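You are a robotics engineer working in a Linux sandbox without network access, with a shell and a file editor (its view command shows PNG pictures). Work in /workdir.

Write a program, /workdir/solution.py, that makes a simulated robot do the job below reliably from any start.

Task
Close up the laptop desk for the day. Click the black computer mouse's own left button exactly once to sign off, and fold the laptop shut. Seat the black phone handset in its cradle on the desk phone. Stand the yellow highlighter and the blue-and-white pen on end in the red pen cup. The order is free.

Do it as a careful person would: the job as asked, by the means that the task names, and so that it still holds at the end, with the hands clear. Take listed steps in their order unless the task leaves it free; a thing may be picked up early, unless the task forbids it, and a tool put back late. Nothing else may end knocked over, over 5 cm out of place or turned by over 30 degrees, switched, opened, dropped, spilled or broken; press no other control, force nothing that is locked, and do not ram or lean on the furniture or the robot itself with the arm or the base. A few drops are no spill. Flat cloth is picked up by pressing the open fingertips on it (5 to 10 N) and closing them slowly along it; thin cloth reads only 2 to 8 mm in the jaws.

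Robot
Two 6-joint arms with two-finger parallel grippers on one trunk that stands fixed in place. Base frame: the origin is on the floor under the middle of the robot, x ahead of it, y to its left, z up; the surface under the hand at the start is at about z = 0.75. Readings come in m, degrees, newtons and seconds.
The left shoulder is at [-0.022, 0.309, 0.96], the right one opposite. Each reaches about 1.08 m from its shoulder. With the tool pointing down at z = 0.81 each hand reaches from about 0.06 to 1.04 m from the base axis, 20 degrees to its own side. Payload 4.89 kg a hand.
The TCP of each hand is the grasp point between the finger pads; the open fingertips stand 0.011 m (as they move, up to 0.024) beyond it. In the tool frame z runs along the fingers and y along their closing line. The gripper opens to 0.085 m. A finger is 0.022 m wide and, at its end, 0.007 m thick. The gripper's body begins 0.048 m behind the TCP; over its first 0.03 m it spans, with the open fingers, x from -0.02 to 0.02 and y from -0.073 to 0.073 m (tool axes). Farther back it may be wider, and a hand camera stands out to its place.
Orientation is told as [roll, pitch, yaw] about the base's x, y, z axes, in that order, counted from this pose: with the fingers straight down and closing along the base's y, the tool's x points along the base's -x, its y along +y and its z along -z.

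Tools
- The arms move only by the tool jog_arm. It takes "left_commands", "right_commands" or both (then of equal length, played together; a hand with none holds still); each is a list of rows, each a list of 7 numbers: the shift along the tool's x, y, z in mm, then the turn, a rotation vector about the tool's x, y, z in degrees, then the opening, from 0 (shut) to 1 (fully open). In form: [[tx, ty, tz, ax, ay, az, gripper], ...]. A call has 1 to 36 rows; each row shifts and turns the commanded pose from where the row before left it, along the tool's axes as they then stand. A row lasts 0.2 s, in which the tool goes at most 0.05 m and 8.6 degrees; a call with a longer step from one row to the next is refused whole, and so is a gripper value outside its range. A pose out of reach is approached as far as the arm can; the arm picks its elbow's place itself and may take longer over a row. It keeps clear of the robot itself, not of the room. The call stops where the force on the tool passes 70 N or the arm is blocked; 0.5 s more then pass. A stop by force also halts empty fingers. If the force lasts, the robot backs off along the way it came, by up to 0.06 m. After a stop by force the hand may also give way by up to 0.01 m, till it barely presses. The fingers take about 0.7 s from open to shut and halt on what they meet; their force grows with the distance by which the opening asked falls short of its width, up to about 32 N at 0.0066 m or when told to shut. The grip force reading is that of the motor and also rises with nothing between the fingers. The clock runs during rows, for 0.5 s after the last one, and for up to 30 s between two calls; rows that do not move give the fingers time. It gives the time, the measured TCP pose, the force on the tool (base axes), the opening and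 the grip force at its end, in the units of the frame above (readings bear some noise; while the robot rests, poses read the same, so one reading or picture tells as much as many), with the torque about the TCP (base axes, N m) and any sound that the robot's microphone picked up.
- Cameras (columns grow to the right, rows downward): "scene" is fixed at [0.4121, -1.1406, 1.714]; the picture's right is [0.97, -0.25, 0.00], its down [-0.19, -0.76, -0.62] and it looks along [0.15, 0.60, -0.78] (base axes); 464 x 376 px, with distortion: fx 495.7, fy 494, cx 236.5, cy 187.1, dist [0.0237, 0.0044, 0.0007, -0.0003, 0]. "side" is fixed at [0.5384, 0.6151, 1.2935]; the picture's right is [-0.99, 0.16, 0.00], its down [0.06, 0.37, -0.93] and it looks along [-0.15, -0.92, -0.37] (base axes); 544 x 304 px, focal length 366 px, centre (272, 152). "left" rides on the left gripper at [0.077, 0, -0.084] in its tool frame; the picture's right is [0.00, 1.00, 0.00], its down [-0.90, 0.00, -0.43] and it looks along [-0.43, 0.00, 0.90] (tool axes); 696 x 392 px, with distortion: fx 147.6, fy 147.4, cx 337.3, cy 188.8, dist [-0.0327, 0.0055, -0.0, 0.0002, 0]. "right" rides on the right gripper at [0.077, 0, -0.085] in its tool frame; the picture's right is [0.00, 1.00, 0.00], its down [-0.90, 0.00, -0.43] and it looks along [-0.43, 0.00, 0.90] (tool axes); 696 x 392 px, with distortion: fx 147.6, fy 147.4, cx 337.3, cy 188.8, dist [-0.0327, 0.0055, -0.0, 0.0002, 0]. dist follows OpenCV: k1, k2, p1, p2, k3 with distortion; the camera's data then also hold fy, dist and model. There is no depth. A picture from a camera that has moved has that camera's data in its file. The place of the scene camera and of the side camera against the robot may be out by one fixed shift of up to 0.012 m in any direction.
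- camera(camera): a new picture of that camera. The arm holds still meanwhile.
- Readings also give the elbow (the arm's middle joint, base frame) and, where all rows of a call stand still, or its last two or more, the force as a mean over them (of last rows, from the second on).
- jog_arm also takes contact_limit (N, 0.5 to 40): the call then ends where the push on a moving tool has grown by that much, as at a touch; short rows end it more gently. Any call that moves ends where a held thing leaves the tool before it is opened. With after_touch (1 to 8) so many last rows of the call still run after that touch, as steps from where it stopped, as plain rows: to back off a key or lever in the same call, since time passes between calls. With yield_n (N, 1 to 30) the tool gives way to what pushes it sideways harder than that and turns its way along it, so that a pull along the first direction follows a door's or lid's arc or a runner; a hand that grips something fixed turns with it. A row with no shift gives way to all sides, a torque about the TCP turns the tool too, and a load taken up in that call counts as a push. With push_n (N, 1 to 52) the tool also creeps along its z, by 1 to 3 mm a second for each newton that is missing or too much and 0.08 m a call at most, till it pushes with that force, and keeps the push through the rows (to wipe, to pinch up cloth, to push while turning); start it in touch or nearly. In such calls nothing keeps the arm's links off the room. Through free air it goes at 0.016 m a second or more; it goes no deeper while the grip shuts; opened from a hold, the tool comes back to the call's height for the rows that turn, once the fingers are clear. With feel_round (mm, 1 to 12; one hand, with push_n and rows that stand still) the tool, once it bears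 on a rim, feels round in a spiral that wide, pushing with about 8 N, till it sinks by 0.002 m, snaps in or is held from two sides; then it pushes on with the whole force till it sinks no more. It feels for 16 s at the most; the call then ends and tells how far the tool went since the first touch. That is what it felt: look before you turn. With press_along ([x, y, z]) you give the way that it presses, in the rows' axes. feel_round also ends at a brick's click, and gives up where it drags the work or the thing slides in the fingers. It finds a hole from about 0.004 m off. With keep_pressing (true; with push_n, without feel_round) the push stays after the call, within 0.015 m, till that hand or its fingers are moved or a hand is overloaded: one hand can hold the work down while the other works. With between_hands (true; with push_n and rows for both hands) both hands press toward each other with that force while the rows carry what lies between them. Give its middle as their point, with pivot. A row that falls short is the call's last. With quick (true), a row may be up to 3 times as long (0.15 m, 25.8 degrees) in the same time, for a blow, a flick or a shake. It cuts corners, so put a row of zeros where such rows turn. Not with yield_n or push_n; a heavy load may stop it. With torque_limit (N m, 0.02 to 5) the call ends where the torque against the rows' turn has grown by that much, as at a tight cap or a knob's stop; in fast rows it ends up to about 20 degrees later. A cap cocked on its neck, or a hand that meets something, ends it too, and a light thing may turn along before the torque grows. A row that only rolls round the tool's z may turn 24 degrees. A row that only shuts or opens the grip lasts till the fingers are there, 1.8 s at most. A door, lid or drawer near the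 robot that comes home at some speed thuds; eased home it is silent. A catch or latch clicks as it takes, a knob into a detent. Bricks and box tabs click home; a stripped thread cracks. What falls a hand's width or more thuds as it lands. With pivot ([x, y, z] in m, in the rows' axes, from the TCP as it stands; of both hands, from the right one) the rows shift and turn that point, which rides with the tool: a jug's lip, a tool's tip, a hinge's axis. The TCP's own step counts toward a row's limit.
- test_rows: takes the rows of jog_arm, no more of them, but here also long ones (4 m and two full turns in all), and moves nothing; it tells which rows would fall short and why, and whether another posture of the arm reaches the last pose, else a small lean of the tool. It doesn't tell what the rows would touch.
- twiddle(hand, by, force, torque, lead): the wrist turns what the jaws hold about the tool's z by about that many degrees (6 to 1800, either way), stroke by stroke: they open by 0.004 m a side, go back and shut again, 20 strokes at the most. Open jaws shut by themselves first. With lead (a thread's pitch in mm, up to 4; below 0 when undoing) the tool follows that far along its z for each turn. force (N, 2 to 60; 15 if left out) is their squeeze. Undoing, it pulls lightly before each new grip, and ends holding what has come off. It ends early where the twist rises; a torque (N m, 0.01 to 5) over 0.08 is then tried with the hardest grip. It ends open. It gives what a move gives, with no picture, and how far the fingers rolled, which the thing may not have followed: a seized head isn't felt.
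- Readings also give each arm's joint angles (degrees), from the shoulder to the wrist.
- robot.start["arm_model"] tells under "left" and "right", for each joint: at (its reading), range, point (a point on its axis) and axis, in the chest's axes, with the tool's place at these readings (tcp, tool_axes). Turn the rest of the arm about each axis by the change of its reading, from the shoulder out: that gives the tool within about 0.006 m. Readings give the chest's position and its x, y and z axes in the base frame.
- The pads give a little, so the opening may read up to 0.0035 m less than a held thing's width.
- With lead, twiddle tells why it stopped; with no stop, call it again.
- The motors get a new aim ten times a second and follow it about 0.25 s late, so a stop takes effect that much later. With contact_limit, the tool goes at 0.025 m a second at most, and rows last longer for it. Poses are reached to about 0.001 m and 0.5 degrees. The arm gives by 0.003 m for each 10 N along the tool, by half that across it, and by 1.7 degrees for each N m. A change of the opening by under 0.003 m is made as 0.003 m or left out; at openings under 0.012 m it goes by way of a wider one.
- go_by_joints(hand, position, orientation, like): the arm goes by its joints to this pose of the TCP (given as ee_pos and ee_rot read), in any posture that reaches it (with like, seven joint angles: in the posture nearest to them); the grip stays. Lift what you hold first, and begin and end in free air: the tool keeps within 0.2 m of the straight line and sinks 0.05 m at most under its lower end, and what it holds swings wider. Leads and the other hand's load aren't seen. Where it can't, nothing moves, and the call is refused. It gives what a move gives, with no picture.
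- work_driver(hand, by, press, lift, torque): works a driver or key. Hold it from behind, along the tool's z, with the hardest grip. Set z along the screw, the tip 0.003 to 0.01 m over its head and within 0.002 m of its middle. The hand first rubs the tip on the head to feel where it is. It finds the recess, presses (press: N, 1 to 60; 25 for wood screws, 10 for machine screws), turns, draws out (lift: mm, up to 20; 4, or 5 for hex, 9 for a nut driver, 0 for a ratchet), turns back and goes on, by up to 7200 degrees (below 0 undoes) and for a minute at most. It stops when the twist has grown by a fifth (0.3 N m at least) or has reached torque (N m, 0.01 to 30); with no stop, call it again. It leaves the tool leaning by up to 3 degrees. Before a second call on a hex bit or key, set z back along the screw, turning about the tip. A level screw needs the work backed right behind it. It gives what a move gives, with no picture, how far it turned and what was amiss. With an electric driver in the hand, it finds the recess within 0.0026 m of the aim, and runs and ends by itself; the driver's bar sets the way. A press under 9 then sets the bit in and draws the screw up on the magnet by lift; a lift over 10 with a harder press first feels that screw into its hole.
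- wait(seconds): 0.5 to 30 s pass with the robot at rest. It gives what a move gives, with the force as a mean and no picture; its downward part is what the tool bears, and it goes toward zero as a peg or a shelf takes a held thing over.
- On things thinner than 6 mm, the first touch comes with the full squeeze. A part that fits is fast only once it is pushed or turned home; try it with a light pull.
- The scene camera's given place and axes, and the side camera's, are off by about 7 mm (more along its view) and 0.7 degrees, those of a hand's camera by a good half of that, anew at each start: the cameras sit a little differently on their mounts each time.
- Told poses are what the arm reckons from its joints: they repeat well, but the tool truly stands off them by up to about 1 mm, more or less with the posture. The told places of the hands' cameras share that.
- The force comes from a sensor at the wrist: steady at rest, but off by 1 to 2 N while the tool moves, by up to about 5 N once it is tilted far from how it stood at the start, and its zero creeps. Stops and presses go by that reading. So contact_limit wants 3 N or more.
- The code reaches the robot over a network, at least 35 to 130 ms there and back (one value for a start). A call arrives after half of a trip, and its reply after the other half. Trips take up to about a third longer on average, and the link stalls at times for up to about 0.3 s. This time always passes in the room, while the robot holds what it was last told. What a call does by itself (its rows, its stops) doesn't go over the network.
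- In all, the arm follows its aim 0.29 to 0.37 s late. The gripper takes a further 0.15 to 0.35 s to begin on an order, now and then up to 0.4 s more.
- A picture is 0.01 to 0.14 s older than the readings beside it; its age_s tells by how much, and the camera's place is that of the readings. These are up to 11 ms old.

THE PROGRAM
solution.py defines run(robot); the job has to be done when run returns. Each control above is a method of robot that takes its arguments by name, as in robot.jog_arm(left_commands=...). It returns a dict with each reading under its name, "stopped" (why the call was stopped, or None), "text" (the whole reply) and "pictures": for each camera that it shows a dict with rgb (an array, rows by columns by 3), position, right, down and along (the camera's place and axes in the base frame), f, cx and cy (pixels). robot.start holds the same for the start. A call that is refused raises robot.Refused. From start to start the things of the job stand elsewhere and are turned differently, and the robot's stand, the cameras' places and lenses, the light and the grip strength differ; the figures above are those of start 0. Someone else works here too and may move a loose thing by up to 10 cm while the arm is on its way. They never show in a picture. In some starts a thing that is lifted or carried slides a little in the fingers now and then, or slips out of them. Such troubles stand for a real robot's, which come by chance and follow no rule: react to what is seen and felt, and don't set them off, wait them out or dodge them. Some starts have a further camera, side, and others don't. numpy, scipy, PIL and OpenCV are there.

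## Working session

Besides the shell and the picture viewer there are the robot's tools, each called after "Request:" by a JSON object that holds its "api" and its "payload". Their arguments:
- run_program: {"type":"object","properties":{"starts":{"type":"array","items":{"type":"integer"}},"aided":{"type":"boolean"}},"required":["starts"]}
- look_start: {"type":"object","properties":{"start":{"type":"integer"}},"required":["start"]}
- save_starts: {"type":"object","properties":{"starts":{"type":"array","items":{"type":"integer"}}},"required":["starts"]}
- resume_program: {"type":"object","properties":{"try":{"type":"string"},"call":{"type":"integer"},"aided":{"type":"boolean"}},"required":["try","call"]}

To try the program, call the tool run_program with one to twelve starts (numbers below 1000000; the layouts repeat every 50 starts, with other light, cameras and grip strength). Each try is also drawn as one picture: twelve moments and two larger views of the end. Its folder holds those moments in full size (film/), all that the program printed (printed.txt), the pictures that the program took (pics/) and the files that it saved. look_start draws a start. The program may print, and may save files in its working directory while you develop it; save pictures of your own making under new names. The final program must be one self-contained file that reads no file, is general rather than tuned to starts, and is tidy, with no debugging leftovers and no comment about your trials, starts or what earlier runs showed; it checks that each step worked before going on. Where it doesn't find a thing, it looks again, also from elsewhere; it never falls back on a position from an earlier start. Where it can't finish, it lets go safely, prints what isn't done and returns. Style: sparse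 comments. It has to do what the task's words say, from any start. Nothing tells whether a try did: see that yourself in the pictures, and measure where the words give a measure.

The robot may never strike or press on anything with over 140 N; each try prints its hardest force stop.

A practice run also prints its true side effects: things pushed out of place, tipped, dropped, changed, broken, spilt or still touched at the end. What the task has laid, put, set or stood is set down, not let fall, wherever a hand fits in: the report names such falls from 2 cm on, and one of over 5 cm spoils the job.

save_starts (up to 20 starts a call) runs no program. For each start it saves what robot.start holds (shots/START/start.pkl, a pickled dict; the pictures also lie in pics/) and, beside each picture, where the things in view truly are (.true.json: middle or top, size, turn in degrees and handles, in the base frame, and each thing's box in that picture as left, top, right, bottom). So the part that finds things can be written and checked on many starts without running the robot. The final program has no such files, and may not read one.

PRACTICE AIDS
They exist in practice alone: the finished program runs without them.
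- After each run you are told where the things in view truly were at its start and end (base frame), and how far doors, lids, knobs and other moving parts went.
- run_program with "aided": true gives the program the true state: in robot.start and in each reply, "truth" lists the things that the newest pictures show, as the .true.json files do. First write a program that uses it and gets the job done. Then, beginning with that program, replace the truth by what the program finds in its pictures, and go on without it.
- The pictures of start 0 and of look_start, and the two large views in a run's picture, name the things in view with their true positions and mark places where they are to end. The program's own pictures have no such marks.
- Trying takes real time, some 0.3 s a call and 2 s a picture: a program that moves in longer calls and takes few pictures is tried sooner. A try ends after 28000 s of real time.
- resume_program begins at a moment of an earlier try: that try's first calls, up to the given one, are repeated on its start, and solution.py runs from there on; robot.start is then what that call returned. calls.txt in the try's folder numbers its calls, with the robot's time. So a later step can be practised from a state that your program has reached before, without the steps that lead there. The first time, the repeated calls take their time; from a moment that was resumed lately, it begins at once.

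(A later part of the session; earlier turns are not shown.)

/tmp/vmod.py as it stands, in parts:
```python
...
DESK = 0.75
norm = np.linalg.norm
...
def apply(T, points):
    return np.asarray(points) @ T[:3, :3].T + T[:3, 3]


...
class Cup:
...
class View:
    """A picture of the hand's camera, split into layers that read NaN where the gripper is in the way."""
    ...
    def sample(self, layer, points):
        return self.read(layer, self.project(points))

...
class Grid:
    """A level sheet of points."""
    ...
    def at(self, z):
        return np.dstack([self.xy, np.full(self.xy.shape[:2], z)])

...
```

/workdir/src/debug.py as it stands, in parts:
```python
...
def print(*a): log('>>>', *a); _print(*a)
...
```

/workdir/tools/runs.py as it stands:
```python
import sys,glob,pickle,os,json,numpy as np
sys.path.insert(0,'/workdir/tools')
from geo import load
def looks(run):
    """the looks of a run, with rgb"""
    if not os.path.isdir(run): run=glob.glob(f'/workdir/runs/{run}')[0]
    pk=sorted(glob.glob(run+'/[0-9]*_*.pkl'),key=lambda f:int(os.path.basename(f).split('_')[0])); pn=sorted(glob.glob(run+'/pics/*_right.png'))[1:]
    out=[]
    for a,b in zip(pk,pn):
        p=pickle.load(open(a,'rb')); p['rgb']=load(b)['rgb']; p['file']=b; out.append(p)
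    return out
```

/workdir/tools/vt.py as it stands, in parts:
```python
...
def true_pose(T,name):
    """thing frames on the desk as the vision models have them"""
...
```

```bash
cd /workdir && cat src/core.py
```

```text
"""Closes up the laptop desk with the right arm: mouse click, laptop lid, handset, highlighter and pen."""
from collections import Counter, namedtuple
from functools import partial
from itertools import combinations, islice, product

import cv2
import numpy as np
from scipy.ndimage import maximum_filter
from scipy.optimize import least_squares
from scipy.spatial.transform import Rotation

X, Y, UP = np.eye(3)
DESK = 0.75
norm = np.linalg.norm


class Setback(Exception):
    """A step did not work and may be tried again."""


# ---------------------------------------------------------------- poses

def turn(axis, degrees):
    return Rotation.from_rotvec(np.radians(degrees) * np.asarray(axis, float)).as_matrix()


def level(degrees):
    return turn(UP, degrees)[:, 0]


def bearing(v):
    return np.degrees(np.arctan2(v[1], v[0]))


def pose(R=np.eye(3), p=(0, 0, 0)):
    T = np.eye(4)
    T[:3, :3], T[:3, 3] = R, p
    return T


def placed(x, y, z, yaw):
    return pose(turn(UP, yaw), (x, y, z))


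def shifted(T, v):
    T = T.copy()
    T[..., :3, 3] += v
    return T


def apply(T, points):
    return np.asarray(points) @ T[:3, :3].T + T[:3, 3]


def pointing(heading, tilt=0, roll=0):
    """Tool axes with the fingers tilted from straight down toward the heading."""
    return turn(UP, heading) @ turn(Y, 180 - tilt) @ turn(UP, roll)


def line(A, B, step=0.02, swing=4.0):
    spin = Rotation.from_matrix(A[:3, :3].T @ B[:3, :3]).as_rotvec()
    n = int(np.ceil(max(norm(B[:3, 3] - A[:3, 3]) / step, np.degrees(norm(spin)) / swing, 1)))
    s = np.linspace(0, 1, n + 1)[:, None]
    path = shifted(np.repeat(A[None], n + 1, 0), s * (B[:3, 3] - A[:3, 3]))
    path[:, :3, :3] = A[:3, :3] @ Rotation.from_rotvec(s * spin).as_matrix()
    return path


def sweep(A, B, bulge, long_way):
    """From A to B, turning about the vertical by the short or the long way, and bowed out by bulge."""
    q = Rotation.from_matrix(B[:3, :3] @ A[:3, :3].T).as_quat(canonical=True)
    yaw = 2 * np.arctan2(q[2], q[3])
    lean = Rotation.from_matrix(turn(UP, -np.degrees(yaw)) @ B[:3, :3] @ A[:3, :3].T).as_rotvec()
    yaw -= long_way * np.copysign(2 * np.pi, yaw)
    way = B[:3, 3] - A[:3, 3]
    n = int(np.ceil(max((norm(way) + np.pi * norm(bulge)) / 0.02, np.degrees(np.hypot(yaw, norm(lean))) / 4, 1)))
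    s = np.linspace(0, 1, n + 1)[:, None]
    path = shifted(np.repeat(A[None], n + 1, 0), s * way + np.sin(np.pi * s) * bulge)
    path[:, :3, :3] = (Rotation.from_rotvec(s * yaw * UP) * Rotation.from_rotvec(s * lean)).as_matrix() @ A[:3, :3]
    return path


# ---------------------------------------------------------------- shapes

class Box:
    def __init__(self, frame, low, high):
        low, high = np.array(low, float), np.array(high, float)
        self.inverse = np.linalg.inv(frame @ pose(p=(low + high) / 2))
        self.half = (high - low) / 2

    def distance(self, points):
        d = abs(apply(self.inverse, points)) - self.half
        return norm(np.maximum(d, 0), axis=-1) + np.minimum(d.max(-1), 0)


class Cup:
    FLOOR, RIM, FOOT_RADIUS, RIM_RADIUS = DESK + 0.007, DESK + 0.105, 0.030, 0.0417

    def __init__(self, xy, hollow=False):
        self.xy, self.hollow = np.array(xy[:2]), hollow

    @classmethod
    def radius(cls, z):
        return np.interp(z, (DESK, cls.RIM), (cls.FOOT_RADIUS, cls.RIM_RADIUS))

    def distance(self, points):
        out = norm(points[..., :2] - self.xy, axis=-1) - self.radius(points[..., 2])
        out = abs(out) if self.hollow else np.maximum(out, 0)
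        return np.hypot(out, np.maximum(points[..., 2] - self.RIM, 0)) - 0.0015


def balls(T, half, radius):
    """Spheres that fill a box."""
    ticks = [np.linspace(radius - h, h - radius, int(np.ceil(max(h - radius, 0) / radius)) + 1) for h in half]
    centres = apply(T, list(product(*ticks)))
    return np.c_[centres, np.full(len(centres), radius)]


# ---------------------------------------------------------------- the arm

FULL_WIDTH, NO_LOAD = 0.085, np.zeros((0, 4))
UPPER_ARM, FOREARM, ARM_OFFSET, WRIST, HAND = 0.425, 0.392, 0.134, 0.1, 0.242
GIVE = 0.00025  # metres per newton
JOINT_LOW = np.array([-150, -80, 8, -55, 15, -172])
JOINT_HIGH = np.array([150, 100, 160, 262, 165, 172])


def fingertip(width):
    """How far the fingertips stand beyond the TCP."""
    return np.sqrt(0.0575 ** 2 - (width / 2 - 0.0055) ** 2) - 0.033


def hand_balls(width):
    a, e = width / 2, fingertip(width)
    knuckle = 0.8 * (1 - width / FULL_WIDTH) - 0.12
    crank = np.array([0.0306 + 0.0317 * np.cos(knuckle), -0.0835 + 0.0317 * np.sin(knuckle)])
    outer, inner = np.array([a + 0.0257, e - 0.051]), np.array([a + 0.0077, e - 0.0445])
    side = [(x, a + 0.0035, e - d, 0.0037) for x in (-0.0078, 0.0078) for d in (0.003, 0.012, 0.021, 0.030)]
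    side += [(x, *(inner + s * (outer - inner)), 0.007) for x in (-0.007, 0.007) for s in (0, 0.5, 1)]
    side += [(x, *(outer + s * (crank - outer)), 0.009) for x in (-0.006, 0.006) for s in (0.35, 0.7, 1)]
    side += [(x, *(inner + s * ((0.013, -0.078) - inner)), 0.007) for x in (-0.013, 0.013) for s in (0, 0.35, 0.7)]
    side += [(0, 0.018, -0.085, 0.027), (-0.04, 0.007, -0.092, 0.016), (-0.04, 0.007, -0.11, 0.016)]
    middle = [(0, 0, z, 0.041) for z in (-0.115, -0.14, -0.165)] + [(0, 0, z, 0.046) for z in (-0.195, -0.225, -0.255)]
    middle += [(0.083, 0, -0.099, 0.026), (0.055, 0, -0.11, 0.014)]
    return np.vstack([side, np.array(side) * (1, -1, 1, 1), middle])


def solve_joints(T, base):
    """Joint angles and link spheres of the elbow-up posture for a batch of tool poses."""
    z = T[:, :3, 2]
    w = T[:, :3, 3] - HAND * z - base
    pan = np.arctan2(w[:, 1], w[:, 0]) - np.arcsin(ARM_OFFSET / np.maximum(norm(w[:, :2], axis=1), ARM_OFFSET))
    ahead = np.stack([np.cos(pan), np.sin(pan), 0 * pan], 1)
    left = np.cross(UP, ahead)
    pitch = np.arctan2(-(z * ahead).sum(1), -z[:, 2])
    link = np.cos(pitch)[:, None] * ahead - np.sin(pitch)[:, None] * UP
    end = w - WRIST * link - ARM_OFFSET * left
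    bend = np.arccos(np.clip(((end ** 2).sum(1) - UPPER_ARM ** 2 - FOREARM ** 2) / (2 * UPPER_ARM * FOREARM), -1, 1))
    lift = np.arctan2((end * ahead).sum(1), end[:, 2]) - np.arctan2(FOREARM * np.sin(bend),
                                                                    UPPER_ARM + FOREARM * np.cos(bend))
    roll = np.arctan2((T[:, :3, 1] * link).sum(1), -(T[:, :3, 0] * link).sum(1))
    yaw = np.arccos(np.clip((z * left).sum(1), -1, 1))
    q = np.degrees(np.stack([pan, lift, bend, lift + bend - pitch, yaw, roll], 1))
    q[:, 3] = (q[:, 3] + 76) % 360 - 76
    elbow = UPPER_ARM * (np.sin(lift)[:, None] * ahead + np.cos(lift)[:, None] * UP)
    parts = [(elbow * s + 0.138 * left, 0.06) for s in np.linspace(0, 1, 8)]
    parts += [(elbow + s * left, 0.065) for s in (0.07, 0)]
    parts += [(elbow + (end - elbow) * s + 0.007 * left, 0.05 - 0.01 * s) for s in np.linspace(0.12, 0.88, 7)]
    parts += [(end + s * left, 0.041) for s in (-0.02, 0.01, 0.045)]
    parts += [(w - s * link + t * left, 0.044) for s, t in ((0.1, -0.05), (0.1, -0.015), (0.1, 0.02), (0.05, 0), (-0.015, 0))]
    return q, np.stack([c for c, _ in parts], 1) + base, np.array([r for _, r in parts])


class Arm:
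    """The right arm, with the obstacles that it has to keep clear of."""

    def __init__(self, robot):
        self.robot, self.reply = robot, robot.start
        self.base = np.add(robot.start["chest position"], robot.start["arm_model"]["right"]["point"][0])
        self.opening, self.clicks = FULL_WIDTH, 0
        self.load, self.load_width = NO_LOAD, 0
        self.obstacles = {
            "stand": [Box(pose(), (-0.3, -0.65, 0), (0.2, 0.65, 0.8)), Box(pose(), (-0.2, -0.06, 0), (0.04, 0.06, 2))],
            "desk": [Box(pose(), (-1, -2, 0), (2, 2, DESK))]}

    @property
    def pose(self):
        return self.pose_of("right")

    @property
    def force(self):
        return np.array(self.reply["right_ft_force"])

    @property
    def width(self):
        return self.reply["right_width"]

    def pose_of(self, hand):
        R = Rotation.from_euler("xyz", self.reply[hand + "_ee_rot"], degrees=True).as_matrix()
        return pose(R @ pointing(0), self.reply[hand + "_ee_pos"])

    def clearance(self, T, opening=None, load=None, ignore=(), extra=()):
        """Free room at each tool pose; being 5 degrees from a joint's limit counts as 1 cm."""
        T = np.asarray(T)
        hand = np.vstack([hand_balls(self.opening if opening is None else opening),
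                          self.load if load is None else load])
        q, links, link_radii = solve_joints(T, self.base)
        room = 0.002 * np.minimum(q - JOINT_LOW, JOINT_HIGH - q).min(1)
        ok = room > 0
        centres = np.concatenate([hand[:, :3] @ T[ok, :3, :3].transpose(0, 2, 1) + T[ok, None, :3, 3], links[ok]], 1)
        radii = np.r_[hand[:, 3], link_radii]
        shapes = [s for name, group in self.obstacles.items() if name not in ignore for s in group] + list(extra)
        for shape in shapes:
            room[ok] = np.minimum(room[ok], (shape.distance(centres) - radii).min(1))
        low = np.nonzero(hand[:, 2] > -0.17)[0]
        own = np.concatenate([links[ok, :19], np.broadcast_to(self.base - 0.08 * UP, (ok.sum(), 1, 3))], 1)
        gaps = norm(centres[:, low, None] - own[:, None], axis=3) - hand[low, 3, None] - np.r_[link_radii[:19], 0.09]
        room[ok] = np.minimum(room[ok], gaps.min((1, 2), initial=1) - 0.005)
        return room

    def path_clearance(self, path, **options):
        if len(path) > 1 and abs(np.diff(solve_joints(path, self.base)[0], axis=0)).max() > 25:
            return -1
        return self.clearance(path, **options).min()

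    def swing(self, start, goals):
        """The largest joint move from the start to each goal."""
        q = solve_joints(np.array([start, *goals]), self.base)[0]
        return abs(q[1:] - q[0]).max(1)

    def route(self, goal, start=None, **options):
        """The lowest clear path to the goal, or None."""
        start = self.pose if start is None else start
        ends = self.clearance([start, goal], **options)
        if ends[1] < 0.002:
            return None
        best, best_room = None, min(0.006, ends.min() - 0.001)
        low = min(start[2, 3], goal[2, 3])
        ways = [(rise, bulge) for rise in (0, 0.04, 0.08, 0.13, 0.19, 0.26)
                for bulge in [0 * X] + [r * level(a) for r in (0.06, 0.13) for a in range(0, 360, 60)]]
        for rise, bulge in sorted(ways, key=lambda way: way[0] + 0.6 * norm(way[1])):
            A, B = (shifted(T, max(low + rise - T[2, 3], 0) * UP) for T in (start, goal))
            for long_way in (False, True):
                path = np.concatenate([line(start, A)[:-1], sweep(A, B, bulge, long_way), line(B, goal)[1:]])
                room = self.path_clearance(path, **options)
                if room >= min(0.018, ends.min() - 0.001):
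                    return path
                if room > best_room:
                    best, best_room = path, room
        return best

    def jog(self, rows, hand="right", **options):
        """Plays rows of shifts and turns; false if a call was stopped."""
        grip = self.opening / FULL_WIDTH if hand == "right" else 1
        rows = [[float(v) for v in (*row, grip)] for row in rows]
        for i in range(0, len(rows), 36):
            self.reply = self.robot.jog_arm(**{hand + "_commands": rows[i:i + 36]}, **options)
            self.clicks += str(self.reply.get("heard")).count("click")
            if len(self.load) and (self.width < self.load_width - 0.004 or "left the tool" in str(self.reply["stopped"])):
                self.load = NO_LOAD
                raise Setback("it slipped out of the fingers")
            if self.reply["stopped"]:
                return False
        return True

    def follow(self, path, hand="right", **options):
        steps = np.linalg.inv(path[:-1]) @ path[1:]
        spins = Rotation.from_matrix(steps[:, :3, :3]).as_rotvec(degrees=True)
        return self.jog(np.c_[1000 * steps[:, :3, 3], spins], hand, **options)

    def move(self, goal, step=0.02, **options):
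        return self.follow(line(self.pose, goal, step), **options)

    def reach(self, goal, margin=0):
        """Goes to the goal by a clear path; false if there is none."""
        path = self.route(goal) if self.clearance([goal])[0] > margin else None
        if path is None:
            return False
        if not self.follow(path[np.r_[0:len(path) - 1:2, -1]]) or norm(self.pose[:3, 3] - goal[:3, 3]) > 0.01:
            raise Setback("the arm was held up on its way")
        return True

    def travel(self, goal):
        if not self.reach(goal):
            raise Setback("there is no clear way")

    def settle(self, goal):
        for _ in range(3):
            if norm(self.pose[:3, 3] - goal[:3, 3]) > 0.0008:
                self.move(goal)

    def lower(self, depth, limit, step=0.001):
        """Goes down till a touch; true if there was one."""
        return not self.move(shifted(self.pose, -depth * UP), step, contact_limit=limit)

    def rise(self, height):
        self.move(shifted(self.pose, height * UP))

    def ease(self, gap=0):
        """Takes the push off what the tool bears on, and rises by gap."""
        self.rise(gap + GIVE * max(self.force[2], 0))

    def open_if_empty(self):
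        if not len(self.load):
            self.opening = FULL_WIDTH

    def grip(self, opening):
        self.opening = min(opening, FULL_WIDTH)
        self.jog([[0] * 6])
```

```bash
cd /workdir && cat src/view.py src/vision.py src/debug.py
```

```text
# ---------------------------------------------------------------- pictures

def hand_parts(width):
    """Convex pieces that cover the gripper, in the tool's frame."""
    a, e = width / 2, fingertip(width)
    finger = [(0.011, a, e), (0.011, a + 0.008, e), (0.011, a + 0.013, e - 0.04), (0.011, a, e - 0.04)]
    links = [(0.013, a, e - 0.04), (0.013, a + 0.033, e - 0.05), (0.02, 0.005, -0.08), (0.013, 0.072, -0.084)]
    body = [(0.027, 0.028, -0.061), (0.027, -0.028, -0.061), (0.04, 0.04, -0.11), (0.04, -0.04, -0.11)]
    return [np.vstack([part * (x, y, 1) for x in (1, -1)]) for part in np.array([finger, links, body]) for y in (1, -1)]


class View:
    """A picture of the hand's camera, split into layers that read NaN where the gripper is in the way."""

    def __init__(self, picture, tool, width, mount):
        axes = np.transpose([picture["right"], picture["down"], picture["along"]])
        self.told = pose(Rotation.from_matrix(axes).as_matrix(), picture["position"])
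        self.tool, self.mount = tool, mount
        self.focal = np.array([picture["f"], picture.get("fy", picture["f"])])
        self.centre = np.array([picture["cx"], picture["cy"]])
        self.lens = picture.get("dist", np.zeros(5))
        rgb = picture["rgb"].astype(np.float32)
        self.shape = rgb.shape[:2]
        hidden = np.zeros(self.shape, np.uint8)
        for part in hand_parts(width):
            cv2.fillConvexPoly(hidden, cv2.convexHull(np.int32(self.project(apply(tool, part)))), 1)
        hidden = cv2.dilate(hidden, np.ones((5, 5))) > 0
        grey = rgb.mean(2)
        plain = ~hidden & (np.ptp(rgb, axis=2) < 0.2 * grey)
        rgb /= np.median(rgb[plain & (grey >= np.percentile(grey[plain], 80))], axis=0)
        rgb[hidden] = np.nan
        (r, g, b), light = rgb.transpose(2, 0, 1), rgb.mean(2)
        self.layers = {"log": np.log(light + 0.05), "dark": (0.78 - np.sqrt(light)) / 0.16, "pale": (light - 0.1) / 0.15,
                       "red": ((r - np.maximum(g, b)) / (r + 0.2) - 0.05) / 0.15,
                       "yellow": ((np.minimum(r, g) - b) / (g + 0.3) - 0.08) / 0.15,
                       "blue": ((b - np.maximum(r, g)) / (b + 0.2) - 0.04) / 0.12}

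    @property
    def camera(self):
        return self.told @ self.mount

    @property
    def origin(self):
        return self.camera[:3, 3]

    def ideal(self, points):
        local = apply(np.linalg.inv(self.camera), points)
        return local[..., :2] / np.maximum(local[..., 2:], 1e-4)

    def project(self, points):
        xy = self.ideal(points)
        square = np.minimum((xy ** 2).sum(-1, keepdims=True), 12)
        k1, k2, p1, p2, k3 = self.lens
        scale = 1 + square * (k1 + square * (k2 + square * k3)) + 2 * (xy @ (p2, p1))[..., None]
        return np.clip((xy * scale + square * (p2, p1)) * self.focal + self.centre, -4000, 4000)

    def read(self, layer, pixels):
        grid = np.float32(pixels).reshape(-1, pixels.shape[-2], 2)
        return cv2.remap(self.layers[layer], grid, None, cv2.INTER_LINEAR, borderValue=np.nan).reshape(pixels.shape[:-1])

    def sample(self, layer, points):
        return self.read(layer, self.project(points))

    def covered(self, points, margin):
        """The pixels behind a convex body, grown or shrunk by a margin."""
        mask = np.zeros(self.shape, np.uint8)
        if abs(self.ideal(points)).max() < 20:
            cv2.fillPoly(mask, [np.int32(self.project(contour(points, self.ideal, 200)[0]) + 0.5)], 1)
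        return (cv2.dilate if margin > 0 else cv2.erode)(mask, np.ones((2 * abs(margin) + 1,) * 2)) > 0


class Grid:
    """A level sheet of points."""

    def __init__(self, low, high, step):
        self.low, self.step = np.array(low), step
        self.xy = np.stack(np.meshgrid(*(np.arange(a, b, step) for a, b in zip(low, high))), -1)

    def at(self, z):
        return np.dstack([self.xy, np.full(self.xy.shape[:2], z)])

    def point(self, cell, z):
        return np.r_[self.low + self.step * np.asarray(cell), z]


def matches(views):
    """Spots on the desk that two views share, each as placed by either view."""
    grid, z = Grid((0.15, -0.95), (1.05, 0.25), 0.002), DESK + 0.015
    sheets = []
    for view in views:
        sheet = view.sample("log", grid.at(z))
        seen = np.isfinite(sheet) & (norm(grid.xy - view.origin[:2], axis=2) < 1.5 * (view.origin[2] - z))
        sheet = cv2.GaussianBlur(np.nan_to_num(sheet), (0, 0), 0.8)
        sheet = np.uint8(np.clip(128 + 110 * (sheet - cv2.GaussianBlur(sheet, (0, 0), 6)), 0, 255))
        sheets.append((sheet, cv2.erode(np.uint8(seen), np.ones((17, 17)))))
    for i, j in combinations(range(len(views)), 2):
        (A, seen_a), (B, seen_b) = sheets[i], sheets[j]
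        a = cv2.goodFeaturesToTrack(A, 120, 0.08, 6, mask=seen_a & seen_b, blockSize=7)
        if a is None:
            continue
        b = cv2.calcOpticalFlowPyrLK(A, B, a, None, winSize=(15, 15), maxLevel=2)[0]
        back = cv2.calcOpticalFlowPyrLK(B, A, b, None, winSize=(15, 15), maxLevel=2)[0]
        for p, q, r in zip(a[:, 0], b[:, 0], back[:, 0]):
            if norm(p - r) < 0.3 and norm(p - q) < 10:
                patches = cv2.getRectSubPix(A, (13, 13), p), cv2.getRectSubPix(B, (13, 13), q)
                if cv2.matchTemplate(*patches, cv2.TM_CCOEFF_NORMED)[0, 0] > 0.85:
                    yield (views[i].told, views[j].told), (apply(np.linalg.inv(views[i].camera), grid.point(p, z)),
                                                           apply(np.linalg.inv(views[j].camera), grid.point(q, z)))


def nudge(x):
    """A pose from a shift in mm and a turn in degrees."""
    return pose(Rotation.from_rotvec(x[3:], degrees=True).as_matrix(), np.divide(x[:3], 1000))


def find_mount(views):
    """How the camera sits on the hand: the offset at which the rays to shared spots meet."""
    pairs = list(matches(views))
    if len(pairs) < 20:
        return np.eye(4)
    told, rays = (np.array(column) for column in zip(*pairs))
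    rays /= norm(rays, axis=2, keepdims=True)

    def misses(x):
        cameras = told @ nudge(x)
        u, v = np.einsum("nkij,nkj->kni", cameras[..., :3, :3], rays)
        base = cameras[:, 1, :3, 3] - cameras[:, 0, :3, 3]
        gap = (np.cross(u, v) * base).sum(1) / np.hypot(norm(np.cross(base, u), axis=1), norm(np.cross(base, v), axis=1))
        return np.r_[gap / 0.0014, x[:3] / 4, x[3:] / 0.4]

    rough = least_squares(misses, np.zeros(6), loss="soft_l1", f_scale=3).x
    return nudge(least_squares(misses, rough, loss="cauchy").x)


# ---------------------------------------------------------------- finding things

SHIFT_X, SHIFT_Y, SHIFT_Z, TIP_X, TIP_Y, SPIN = np.eye(6)
ON_DESK = np.array([SHIFT_X, SHIFT_Y, SPIN])


def block(low, high, radius=0):
    """Points that span a box with rounded edges."""
    core = np.array(list(product(*zip(np.add(low, radius), np.subtract(high, radius)))), float)
    out = np.array([d / norm(d) for d in product((-1, 0, 1), repeat=3) if any(d)])
    return (core[:, None] + radius * out).reshape(-1, 3) if radius else core


def rings(*sections):
    """Level ellipses, each given as height, half length and half width."""
    return np.array([level(a) * (rx, ry, 0) + z * UP for z, rx, ry in sections for a in range(0, 360, 15)])


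def contour(points, flatten, count):
    """Even steps round the outline of a convex body, and the outward normals in the flattened picture."""
    ring = points[cv2.convexHull(np.float32(flatten(points)), returnPoints=False)[:, 0]]
    ring = np.vstack([ring, ring[:1]])
    run = np.r_[0, np.cumsum(norm(np.diff(flatten(ring), axis=0), axis=1))]
    ticks = (np.arange(count) + 0.5 + np.array([[0], [-0.1], [0.1]])) * run[-1] / count
    spots, before, after = np.stack([np.interp(ticks, run, column) for column in ring.T], -1)
    tangent = flatten(after) - flatten(before)
    return spots, tangent[:, ::-1] * (1, -1) / np.maximum(norm(tangent, axis=1, keepdims=True), 1e-9)


def evidence(inner, outer):
    """Positive where an outline parts a thing from its ground, negative where the thing is missing."""
    return np.clip(inner - outer, -1, 1) - np.clip(1 - inner, 0, 1)


def each_layer(parts):
    """A part is a convex body and the layers that it shows in."""
    return [(points, layer) for points, *layers in parts for layer in layers]


def top_view(views, layer, grid, low, high):
    """A layer between two heights as seen from above; a dark thing has to be dark in every view."""
    levels = [grid.at(DESK + z) for z in np.linspace(low, high, 3 + int((high - low) / 0.04))[1:-1]]
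    values = np.array([view.sample(layer, points) for view, points in product(views, levels)])
    if layer in ("dark", "off mat"):
        return np.fmin.reduce(values)
    weights = np.isfinite(values) / np.array([norm(points - view.origin, axis=2) ** 4 for view, points in product(views, levels)])
    total = weights.sum(0)
    return np.float32((weights * np.nan_to_num(values)).sum(0) / np.where(total > 0, total, np.nan))


def peaks(scores, size):
    cells = np.argwhere(scores == maximum_filter(scores, size))
    return cells[np.argsort(-scores[tuple(cells.T)])]


def search(views, parts, grid, yaws):
    """Places of a thing on the desk, likeliest first, judged by its outline as seen from above."""
    total = np.zeros((len(yaws), *grid.xy.shape[:2]), np.float32)
    for points, layer in each_layer(parts):
        pad = int(norm(points[:, :2], axis=1).max() / grid.step) + 4
        sheet = np.pad(top_view(views, layer, grid, points[:, 2].min(), points[:, 2].max()), pad, constant_values=np.nan)
        shifts = np.lib.stride_tricks.sliding_window_view(sheet, total.shape[1:])
        inset = min(1.5, np.ptp(points[:, :2], axis=0).min() / grid.step / 2)
        for score, yaw in zip(total, yaws):
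            spots, normals = contour(points @ turn(UP, yaw).T, lambda p: p[:, :2], 24)
            inner, outer = (np.rint(spots[:, :2] / grid.step + d * normals).astype(int) + pad for d in (-inset, 2))
            score += np.nan_to_num(evidence(shifts[inner[:, 1], inner[:, 0]], shifts[outer[:, 1], outer[:, 0]])).mean(0)
    for k, row, column in peaks(total, (5, 7, 7)):
        yield placed(*grid.xy[row, column], DESK, yaws[k])


def search_post(views, grid):
    """Places of a tall, slim and dark thing, likeliest first, judged by the stripe that it makes in each view."""
    total = 0
    for view, z in product(views, (0.02, 0.055, 0.09, 0.125)):
        middle = grid.at(DESK + z)
        across = np.cross(middle - view.origin, UP)
        across *= 0.032 / (norm(across, axis=2, keepdims=True) + 1e-9)
        inner, left, right = (view.sample("dark", middle + side * across) for side in (0, 1, -1))
        total += np.nan_to_num(evidence(inner, np.fmax(left, right)))
    for (row, column), yaw in product(peaks(cv2.GaussianBlur(total, (0, 0), 1), 7), range(0, 180, 45)):
        yield placed(*grid.xy[row, column], DESK, yaw)


def profiles(views, parts, T, ticks):
    """What each view shows across the outline of each part, at these distances in pixels."""
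    for view, (points, layer) in product(views, each_layer(parts)):
        points = apply(T, points)
        if abs(view.ideal(points)).max() < 6:
            size = norm(np.ptp(view.project(points), axis=0))
            spots, normals = contour(points, view.project, int(np.clip(size, 8, 120)))
            values = view.read(layer, view.project(spots)[:, None] + ticks[:, None] * normals[:, None])
            seen = np.isfinite(values[:, abs(ticks) < 2]).all(1)
            if seen.any():
                yield view, spots[seen], normals[seen], values[seen]


def support(views, parts, T):
    """How well the pictures bear out a pose, from -0.3 to 1; a part that no view shows counts as 0."""
    scores = []
    for part in parts:
        found = [evidence(*values.T) for *_, values in profiles(views, [part], T, np.array([-1.5, 1.5]))]
        scores.append(sum(max(e.sum(), -0.3 * len(e)) for e in found) / (sum(map(len, found)) + 3))
    return np.mean(scores)


def fit(views, parts, T, moves=ON_DESK, reaches=(3, 2, 1.2, 0.7, 0.4)):
    """Moves a thing, in its own frame, till its outlines lie on the edges in the pictures."""
    steps = np.array(list(product((0, -0.33, 0.33, -0.67, 0.67, -1, 1), repeat=len(moves))))
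    for reach in reaches:
        middle = int(12 * reach) + 8
        trials = [T @ nudge(move) @ np.linalg.inv(T) for move in moves]
        rates, gains = [], []
        for view, spots, normals, values in profiles(views, parts, T, np.arange(-middle - 4, middle + 5) / 4):
            shifts = view.project(np.array([apply(trial, spots) for trial in trials])) - view.project(spots)
            rates.append((shifts * normals).sum(2).T)
            slope = np.nan_to_num((values[:, :-8] - values[:, 8:]) * np.clip(values[:, :-8], 0, 1))
            gains.append(slope / np.maximum(abs(slope).max(1, keepdims=True), 1))
        if not rates:
            break
        rates, gains = np.vstack(rates), np.vstack(gains)
        tries = reach * steps @ np.linalg.inv(np.linalg.cholesky(rates.T @ rates / len(rates) + 0.01 * np.eye(len(moves))))
        cells = np.clip(np.rint(4 * tries @ rates.T).astype(int) + middle, 0, 2 * middle)
        T = T @ nudge(tries[gains[np.arange(len(gains)), cells].sum(1).argmax()] @ moves)
    return T


# ======== debug harness (not part of the program)
import pickle, sys as _sys
np.set_printoptions(precision=1, suppress=True, linewidth=200)
LOG = open('log.txt', 'a', buffering=1); TRUTH = {}; _print = print; STATE = {'n': 0, 'time': 0}
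def log(*a): LOG.write('%5.0f ' % STATE['time'] + ' '.join(map(str, a)) + '\n')
def print(*a): log('>>>', *a); _print(*a)
def true_frame(name):
    T = TRUTH
    try:
        if name == 'cup': return placed(*T['pen cup']['centre'][:2], DESK, 0)
        if name == 'mouse': t = T['computer mouse']; return placed(*t['centre'][:2], DESK, t['yaw'] + 90)
        if name == 'mat': t = T['mouse mat']; return placed(*t['centre'][:2], DESK, t['yaw'] + 90)
        if name == 'laptop': t = T['laptop lid']; return placed(t['pivot'][0] - .109, t['centre'][1], DESK, 0)
        if name == 'phone': t = T['phone cradle']; return placed(*t['top'][:2], DESK, t['yaw'] + 90)
        if name == 'handset': t = T['phone handset']; return placed(*t['centre'][:2], DESK, t['yaw'] + 90)
        if name == 'highlighter': t = T[name]; return placed(*(np.array(t['centre']) - .004 * level(t['yaw'] + 180))[:2], DESK, t['yaw'] + 180)
        if name == 'pen': t = T[name]; return placed(*t['centre'][:2], DESK, t['yaw'] - 90)
    except KeyError: return None
def error(name, F):
    G = true_frame(name)
    if G is None: return F[:2, 3].round(3).tolist(), round(bearing(F[:3, 0]))
    sym = {'cup': 1, 'mouse': 180, 'handset': 180, 'mat': 180}.get(name, 360); D = np.linalg.inv(G) @ F
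    return np.r_[D[:2, 3] * 1000, (bearing(D[:3, 0]) + sym / 2) % sym - sym / 2]
def after(cls, name, hook):
    f = getattr(cls, name)
    def g(s, *a, **k):
        r = f(s, *a, **k); hook(s, r, *a, **k); return r
    setattr(cls, name, g)
def callers():
    f, out = _sys._getframe(1), []
    while f:
        if f.f_code.co_name in ('tour', 'confirm', 'glimpse', 'in_cup', 'in_cradle'): out.append(f.f_code.co_name)
        if f.f_code.co_name in ('find', 'confirm', 'in_cup'): out.append((f.f_locals.get('thing') or f.f_locals.get('stick')).name)
        f = f.f_back
    return ' '.join(out)
_init = Job.__init__
def init(s, robot):
    _init(s, robot); s.arm.job = s
    def take(r):
        STATE['time'] = r.get('time', STATE['time'])
        for t in r.get('truth') or []:
            o = TRUTH.get(t['name']); c = lambda t: np.array(t.get('centre', t.get('top')))
            mine = s.held and t['name'].endswith(s.held.name)
            if o is not None and norm(c(o) - c(t)) > 0.0025 and t['name'] != 'laptop lid' and not mine and 'cap' not in t['name'] and ' key' not in t['name']:
                log('  moved', t['name'], c(o).tolist(), '->', c(t).tolist(), o.get('yaw'), t.get('yaw'), t.get('tilt'), 'tcp', r.get('right_ee_pos'))
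            TRUTH[t['name']] = t
    def held(r):
        t = TRUTH.get({'handset': 'phone handset'}.get(s.held.name, s.held.name)) if s.held else None
        if not t: return ''
        R = Rotation.from_euler('xyz', r['right_ee_rot'], degrees=True).as_matrix() @ pointing(0)
        out = 'in hand %s tilt %s' % ((np.subtract(t['centre'], r['right_ee_pos']) @ R) * 1000, t['tilt'])
        P = true_frame('phone')
        if s.held is HANDSET and P is not None and norm(np.subtract(t['centre'], P[:3, 3])[:2]) < .08:
            out += ' | uvz %s yaw %s q %s' % (apply(np.linalg.inv(P), t['centre']) * 1000 - (0, 0, 87), (t['yaw'] + 140 + 90) % 180 - 90, r['right_joint angles'][3])
        return out
    take(robot.start)
    jog, camera = robot.jog_arm, robot.camera
    def jog_arm(**a):
        r = jog(**a); take(r)
        if r['stopped'] and ('contact_limit' not in a or 'left the' in r['stopped']): log('  STOP', r['stopped'][:80], r.get('right_ee_pos'))
        if 'contact_limit' in a: log('   feel', a['contact_limit'], ('touch' if 'changed by as much' in r['stopped'] else r['stopped'][:90]) if r['stopped'] else 'free', r['right_ee_pos'], r['right_ft_force'], r['right_width'], held(r))
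        elif s.held is HANDSET and len(s.arm.load): log('     carry', r['right_ee_pos'], held(r))
        if r.get('heard'): log('  HEARD', r['heard'])
        return r
    def cam(**a):
        r = camera(**a); take(r); p = dict(r['pictures']['right']); p.pop('rgb'); STATE['n'] += 1
        p.update(pose=s.arm.pose, width=s.arm.width, truth=dict(TRUTH), tag=callers(), mount=s.desk.mount)
        pickle.dump(p, open('%02d_%s.pkl' % (STATE['n'], p['tag'].replace(' ', '_')), 'wb'))
        return r
    robot.jog_arm, robot.camera = jog_arm, cam
Job.__init__ = init
after(Desk, 'sightings', lambda s, r, th, views, near=None: log(' see', th.name, 'pic', STATE['n'], len(views), 'views look', [l is r[0].look for l in th.looks].index(True), 'margin %.2f/%.2f' % (r[0].margin, r[1].margin if len(r) > 1 else -9), error(th.name, r[0].frame)))
after(Desk, 'note', lambda s, r, th, *a: th is LAPTOP and log(' lid', s.lid_angle, TRUTH.get('laptop lid', {}).get('now')))
after(Desk, 'in_cup', lambda s, r, st: log(' in_cup', st.name, r, 'pic', STATE['n'], TRUTH.get(st.name, {}).get('tilt')))
after(Desk, 'in_cradle', lambda s, r: log(' in_cradle', r, 'pic', STATE['n'], {k: TRUTH.get('phone handset', {}).get(k) for k in ('centre', 'tilt')}))
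after(Job, 'pick', lambda s, r, st, T, g: log(' picked', st.name, 'width', r.width, 'axis tilt %.0f' % np.degrees(np.arccos(min(1, abs(r.tool[2, 2])))), (r.tool[:3, 3] - g.tool[:3, 3]) * 1000))
```

```bash
cd /workdir && cat tools/vt.py exp/incup.py exp/cupview.py exp/phoneview.py exp/sights.py; ls runs | tail -30
```

```text
"""test helpers: builds the module from src and loads runs as Views"""
import sys,types,time,warnings; sys.path.insert(0,'/workdir/tools')
from runs import *; from mont import mont
import cv2
src=''.join(open(f'/workdir/src/{n}.py').read() for n in('core','view','vision','desk') if os.path.exists(f'/workdir/src/{n}.py'))
open('/tmp/vmod.py','w').write(src); sys.path.insert(0,'/tmp'); from vmod import *; import vmod
np.set_printoptions(precision=1,suppress=True,linewidth=200)
RUNS=sorted(glob.glob('/workdir/runs/00[89]_*'))
def mount_of(run,L):
    f='/workdir/v/mount_'+os.path.basename(run)+'.npy'
    if not os.path.exists(f): np.save(f,find_mount([View(p,p['pose'],p['width'],np.eye(4)) for p in L if p['tag']=='survey']))
    return np.load(f)
def views(run,tags=None):
    L=looks(run); M=mount_of(run,L); out=[]
    for p in L:
        if tags is None or p['tag'] in tags:
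            v=View(p,p['pose'],p['width'],M); v.p=p; v.tag=p['tag']; v.truth=p['truth']; out.append(v)
    return out
def six(M): return np.r_[M[:3,3]*1000,Rotation.from_matrix(M[:3,:3]).as_rotvec(degrees=True)*10]
def show(v,gamma=.6): return (255*(v.p['rgb'][:,:,::-1]/255.)**gamma).astype(np.uint8)
def zoom(v,X,half=50,s=4,pts=(),gamma=.6,gain=1):
    c=v.project(np.array(X)).astype(int)-half; im=cv2.warpAffine(v.p['rgb'][:,:,::-1],np.array([[s,0,(.5-c[0])*s-.5],[0,s,(.5-c[1])*s-.5]],float),(2*half*s,2*half*s),flags=cv2.INTER_CUBIC)
    im=(255*np.clip(im/255.*gain,0,1)**gamma).astype(np.uint8)
    for P,col in pts:
        for q in (v.project(np.array(P).reshape(-1,3))-c+.5)*s: cv2.circle(im,tuple(q.astype(int)),1,col,-1)
    return im
def true_pose(T,name):
    """thing frames on the desk as the vision models have them"""
    if name=='cup': return placed(*T['pen cup']['centre'][:2],DESK,0)
    if name=='mouse': t=T['computer mouse']; return placed(*t['centre'][:2],DESK,t['yaw']+90)
    if name=='mat': t=T['mouse mat']; return placed(*t['centre'][:2],DESK,t['yaw']+90)
    if name=='laptop': t=T['laptop lid']; return placed(t['pivot'][0]-.109,t['centre'][1],DESK,0)
    if name=='phone': t=T['phone cradle']; return placed(*t['top'][:2],DESK,t['yaw']+90)
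    if name=='handset': t=T['phone handset']; return placed(*t['centre'][:2],DESK,t['yaw']+90)
    if name=='highlighter': t=T[name]; return placed(*(np.array(t['centre'])-.004*level(t['yaw']+180))[:2],DESK,t['yaw']+180)
    if name=='pen': t=T[name]; return placed(*t['centre'][:2],DESK,t['yaw']-90)
def err(T,G,sym=360):
    D=np.linalg.inv(G)@T; return np.r_[D[:2,3]*1000,(bearing(D[:3,0])+sym/2)%sym-sym/2]
def overlay(v,parts,T,half=50,s=4,**k):
    pts=[(contour(apply(T,p),v.project,60)[0],(0,255,0)) for p,_ in parts]
    return zoom(v,apply(T,np.vstack([p for p,_ in parts]).mean(0)),half,s,pts,**k)
import sys; sys.path[:0]=['/workdir/tools']
from vt import *
class A: obstacles={'desk':[Box(pose(),(-1,-2,0),(2,2,DESK))]}
for run in sorted(glob.glob('/workdir/runs/01[015]_*')):
    out=[]
    for p in looks(run):
        if p['tag'] in('in_cup pen','in_cup highlighter'):
            v=View(p,p['pose'],p['width'],p['mount']); D=Desk(None,A()); cup=true_pose(p['truth'],'cup'); D.seen[CUP]=Sighting(0,cup,CUP.looks[0]); D.find=lambda t:cup; D.look=lambda:v; D.sightings=lambda *a:[Sighting(-1,0,0)]
            D.in_cup(PEN); o=' '.join('%s%s%s'%(k.name[0],(f[:2,3]*1000).round().astype(int),(h[:2]*2000).round().astype(int)) for k,(f,h) in D.cup_holds.items())+'/'+''.join(n[0] for n in('highlighter','pen') if n in p['truth'] and abs(p['truth'][n]['tilt']-90)>30)
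            if o not in out: out.append(o)
    print(run[-11:],out[:5])
    out=[]
    for p in looks(run):
        if 'in_cradle' in p['tag'] or p['tag']=='phone':
            v=View(p,p['pose'],p['width'],p['mount']); parts=STANDING.parts; rng=np.random.default_rng(0); r=[]
            for reaches in ((3,2,1.2,.7,.4),(1.5,1,.5)):
                s=[]
                for i in range(8):
                    T=shifted(true_pose(p['truth'],'phone'),(*rng.normal(0,.003,2),.012)); N=fit([v],parts,T,reaches=reaches); s.append((support([v],parts,N),apart(N,T)*1000))
                s=np.array(s); r.append('%.2f-%.2f d%.0f'%(s[:,0].min(),s[:,0].max(),s[:,1].max()))
            if p['tag']!='phone' or not out: out.append((p['tag'][:4],*r))
    print('    ',out)
import sys; sys.path[:0]=['/workdir/tools']
from vt import *
class A: obstacles={'desk':[Box(pose(),(-1,-2,0),(2,2,DESK))]}
tiles=[]
for run,k in [('016_start172',0),('016_start172',-1),('016_start0',-1),('016_start67',-1),('016_start120',-1),('016_start226',-1),('016_start281',-1),('016_start333',-1),('016_start388',-1),('015_start4',-1)]:
    p=[p for p in looks(run) if p['tag'] in('in_cup pen','in_cup highlighter')][k]
    v=View(p,p['pose'],p['width'],p['mount']); cup=true_pose(p['truth'],'cup'); u=v.project(np.r_[cup[:2,3],.85]).astype(int)
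    D=Desk(None,A()); D.seen[CUP]=Sighting(0,cup,CUP.looks[0]); D.find=lambda t:cup; D.look=lambda:v; D.sightings=lambda *a:[Sighting(-1,0,0)]; D.in_cup(PEN)
    crop=lambda a:a[max(u[1]-50,0):u[1]+50,u[0]-50:u[0]+50]
    rgb=p['rgb'].astype(np.float32); grey=rgb.mean(2); plain=np.ptp(rgb,axis=2)<.2*grey; rgb/=np.median(rgb[plain&(grey>=np.percentile(grey[plain],80))],axis=0)
    g=lambda a:np.dstack([np.uint8(np.clip(np.nan_to_num(crop(a)),0,255))]*3)
    tiles.append(np.vstack([np.uint8(255*(crop(p['rgb'])/255)**.7),g(rgb[...,2]*500),g(v.layers['blue']*60+60)])); print(run,[k.name for k in D.cup_holds])
im=cv2.resize(np.hstack(tiles),None,fx=1.36,fy=1.36)[...,::-1]
row=[]
for run,ids in [('016_start120',(8,9,17,18)),('016_start388',(8,9))]:
    L=looks(run)
    for i in ids:
        p=L[i-1]; v=View(p,p['pose'],p['width'],p['mount']); v.p=p; T=true_pose(p['truth'],'phone')
        row.append(cv2.resize(overlay(v,PHONE.looks[0].parts,T,half=75,s=2),(226,226))); print(run,i,np.array([support([v],[q],fit([v],PHONE.looks[0].parts,T)) for q in PHONE.looks[0].parts])*100,err(fit([v],PHONE.looks[0].parts,T),T))
r=np.hstack(row); cv2.imwrite('v/a.png',np.vstack([im[:,:r.shape[1]],r]))
import sys; sys.path[:0]=['/workdir/tools']
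from vt import *
tiles=[]
for run,ids in [('015_start0',(8,9,17,18)),('015_start4',(8,9,10,11)),('015_start8',(8,9,10,11))]:
    L=looks(run); row=[]
    for i in ids:
        p=L[i-1]; v=View(p,p['pose'],p['width'],p['mount']); v.p=p
        t=p['truth']['phone cradle']; T=placed(*t['top'][:2],DESK,t['yaw']+90); T=fit([v],PHONE.looks[0].parts,T)
        pts=[(contour(apply(T,P),v.project,40)[0],(0,255,0)) for P,_ in PHONE.looks[0].parts]
        row.append(zoom(v,apply(T,(0,-.05,.05)),half=75,s=2,pts=pts))
        print(run,i,p['tag'],apply(np.linalg.inv(T),v.origin)*100,np.array([support([v],[q],T) for q in PHONE.looks[0].parts])*100)
    tiles.append(np.hstack(row))
cv2.imwrite('v/a.png',np.vstack(tiles))
import sys,os; sys.path[:0]=['/workdir/tools','/workdir']
from mockrun import *
for n in (0,4,8,36):
    m=Mock(n); F,look=true_frames(n); J=Job(m); D=J.desk; S.support=lambda v,p,T:-abs(np.degrees(np.arctan2(T[0,2],T[2,2]))-75)
    for th in F: D.note(th,Sighting(0,F[th],look[th]),[])
    target=apply(F[PHONE],PHONE.aim); print(n)
    for zen in (10,20,30,40,50):
        o=''
        for h in range(-120,41,10):
            c='.'
            for d in (.36,.31,.27):
                R,ray=pointing(h,zen-10),pointing(h,zen); eye=target-d*ray[:,2]
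                if D.in_sight(eye,target) and J.arm.clearance([pose(R,eye-R@CAMERA)])[0]>.02: c={.36:'f',.31:'m',.27:'N'}[d]
            o+=c
        print('  ',zen,o)
009_start13
009_start3
009_start4
009_start5
009_start6
009_start7
009_start8
009_start9
010_start0
010_start4
010_start6
010_start8
011_start16
011_start36
011_start4
012_start4
013_start0
014_start0
015_start0
015_start36
015_start4
015_start8
016_start0
016_start120
016_start172
016_start226
016_start281
016_start333
016_start388
016_start67
```

```bash
cd /workdir && cat > exp/incup2.py <<'E'
import sys; sys.path[:0]=['/workdir/tools']
from vt import *
for run in sorted(glob.glob('/workdir/runs/01[0156]_*')):
    out=[]
    for p in looks(run):
        if p['tag'] in('in_cup pen','in_cup highlighter'):
            v=View(p,p['pose'],p['width'],p['mount']); cup=true_pose(p['truth'],'cup')
            top=Cup.FLOOR-DESK+.14
            points=Grid((-.055,-.055),(.055,.055),.002).at(top-.01); r=norm(points[...,:2],axis=2)
            c=v.sample('blue',apply(cup,points))>.5
            inn='pen' in p['truth'] and abs(p['truth']['pen']['tilt']-90)>30
            o='%s%s'%('IN' if inn else '',[int((c&(r<k)).sum()) for k in (.03,.033,.036,.04,.055)])
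            if o not in out and (inn or c.any()): out.append(o)
    print(run[-12:],out[:6])
E
python3 exp/incup2.py
```

```text
s/010_start0 ['IN[15, 21, 28, 38, 64]']
s/010_start4 ['IN[11, 17, 23, 34, 46]']
s/010_start6 ['IN[6, 12, 18, 28, 51]']
s/010_start8 ['IN[10, 16, 22, 32, 56]']
/011_start16 ['IN[5, 10, 16, 25, 46]']
/011_start36 ['IN[2, 4, 9, 16, 36]']
s/011_start4 []
s/015_start0 []
/015_start36 ['IN[11, 15, 23, 33, 49]']
s/015_start4 ['IN[11, 17, 24, 34, 49]']
s/015_start8 ['IN[0, 2, 6, 17, 36]']
s/016_start0 ['IN[9, 15, 23, 34, 45]', 'IN[9, 15, 23, 35, 46]', 'IN[9, 15, 23, 34, 44]']
016_start120 ['IN[2, 5, 10, 19, 33]', 'IN[1, 4, 9, 18, 32]']
016_start172 ['[0, 0, 0, 0, 26]', '[0, 0, 0, 0, 18]', '[0, 0, 0, 0, 21]', 'IN[5, 9, 16, 27, 44]', 'IN[5, 8, 15, 26, 43]', 'IN[7, 10, 17, 28, 45]']
016_start226 ['IN[0, 3, 7, 18, 36]', 'IN[1, 5, 10, 21, 36]']
016_start281 ['IN[8, 14, 20, 33, 47]', 'IN[6, 11, 17, 30, 44]', 'IN[7, 12, 18, 31, 46]']
016_start333 ['[0, 0, 0, 0, 0]', 'IN[7, 12, 18, 29, 39]', 'IN[7, 11, 16, 27, 36]', 'IN[7, 11, 17, 28, 36]']
016_start388 ['IN[5, 9, 16, 27, 39]', 'IN[5, 10, 17, 28, 40]', 'IN[6, 12, 19, 30, 42]']
/016_start67 ['IN[1, 6, 12, 25, 38]', 'IN[1, 5, 11, 24, 39]', 'IN[4, 9, 15, 28, 43]']
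```

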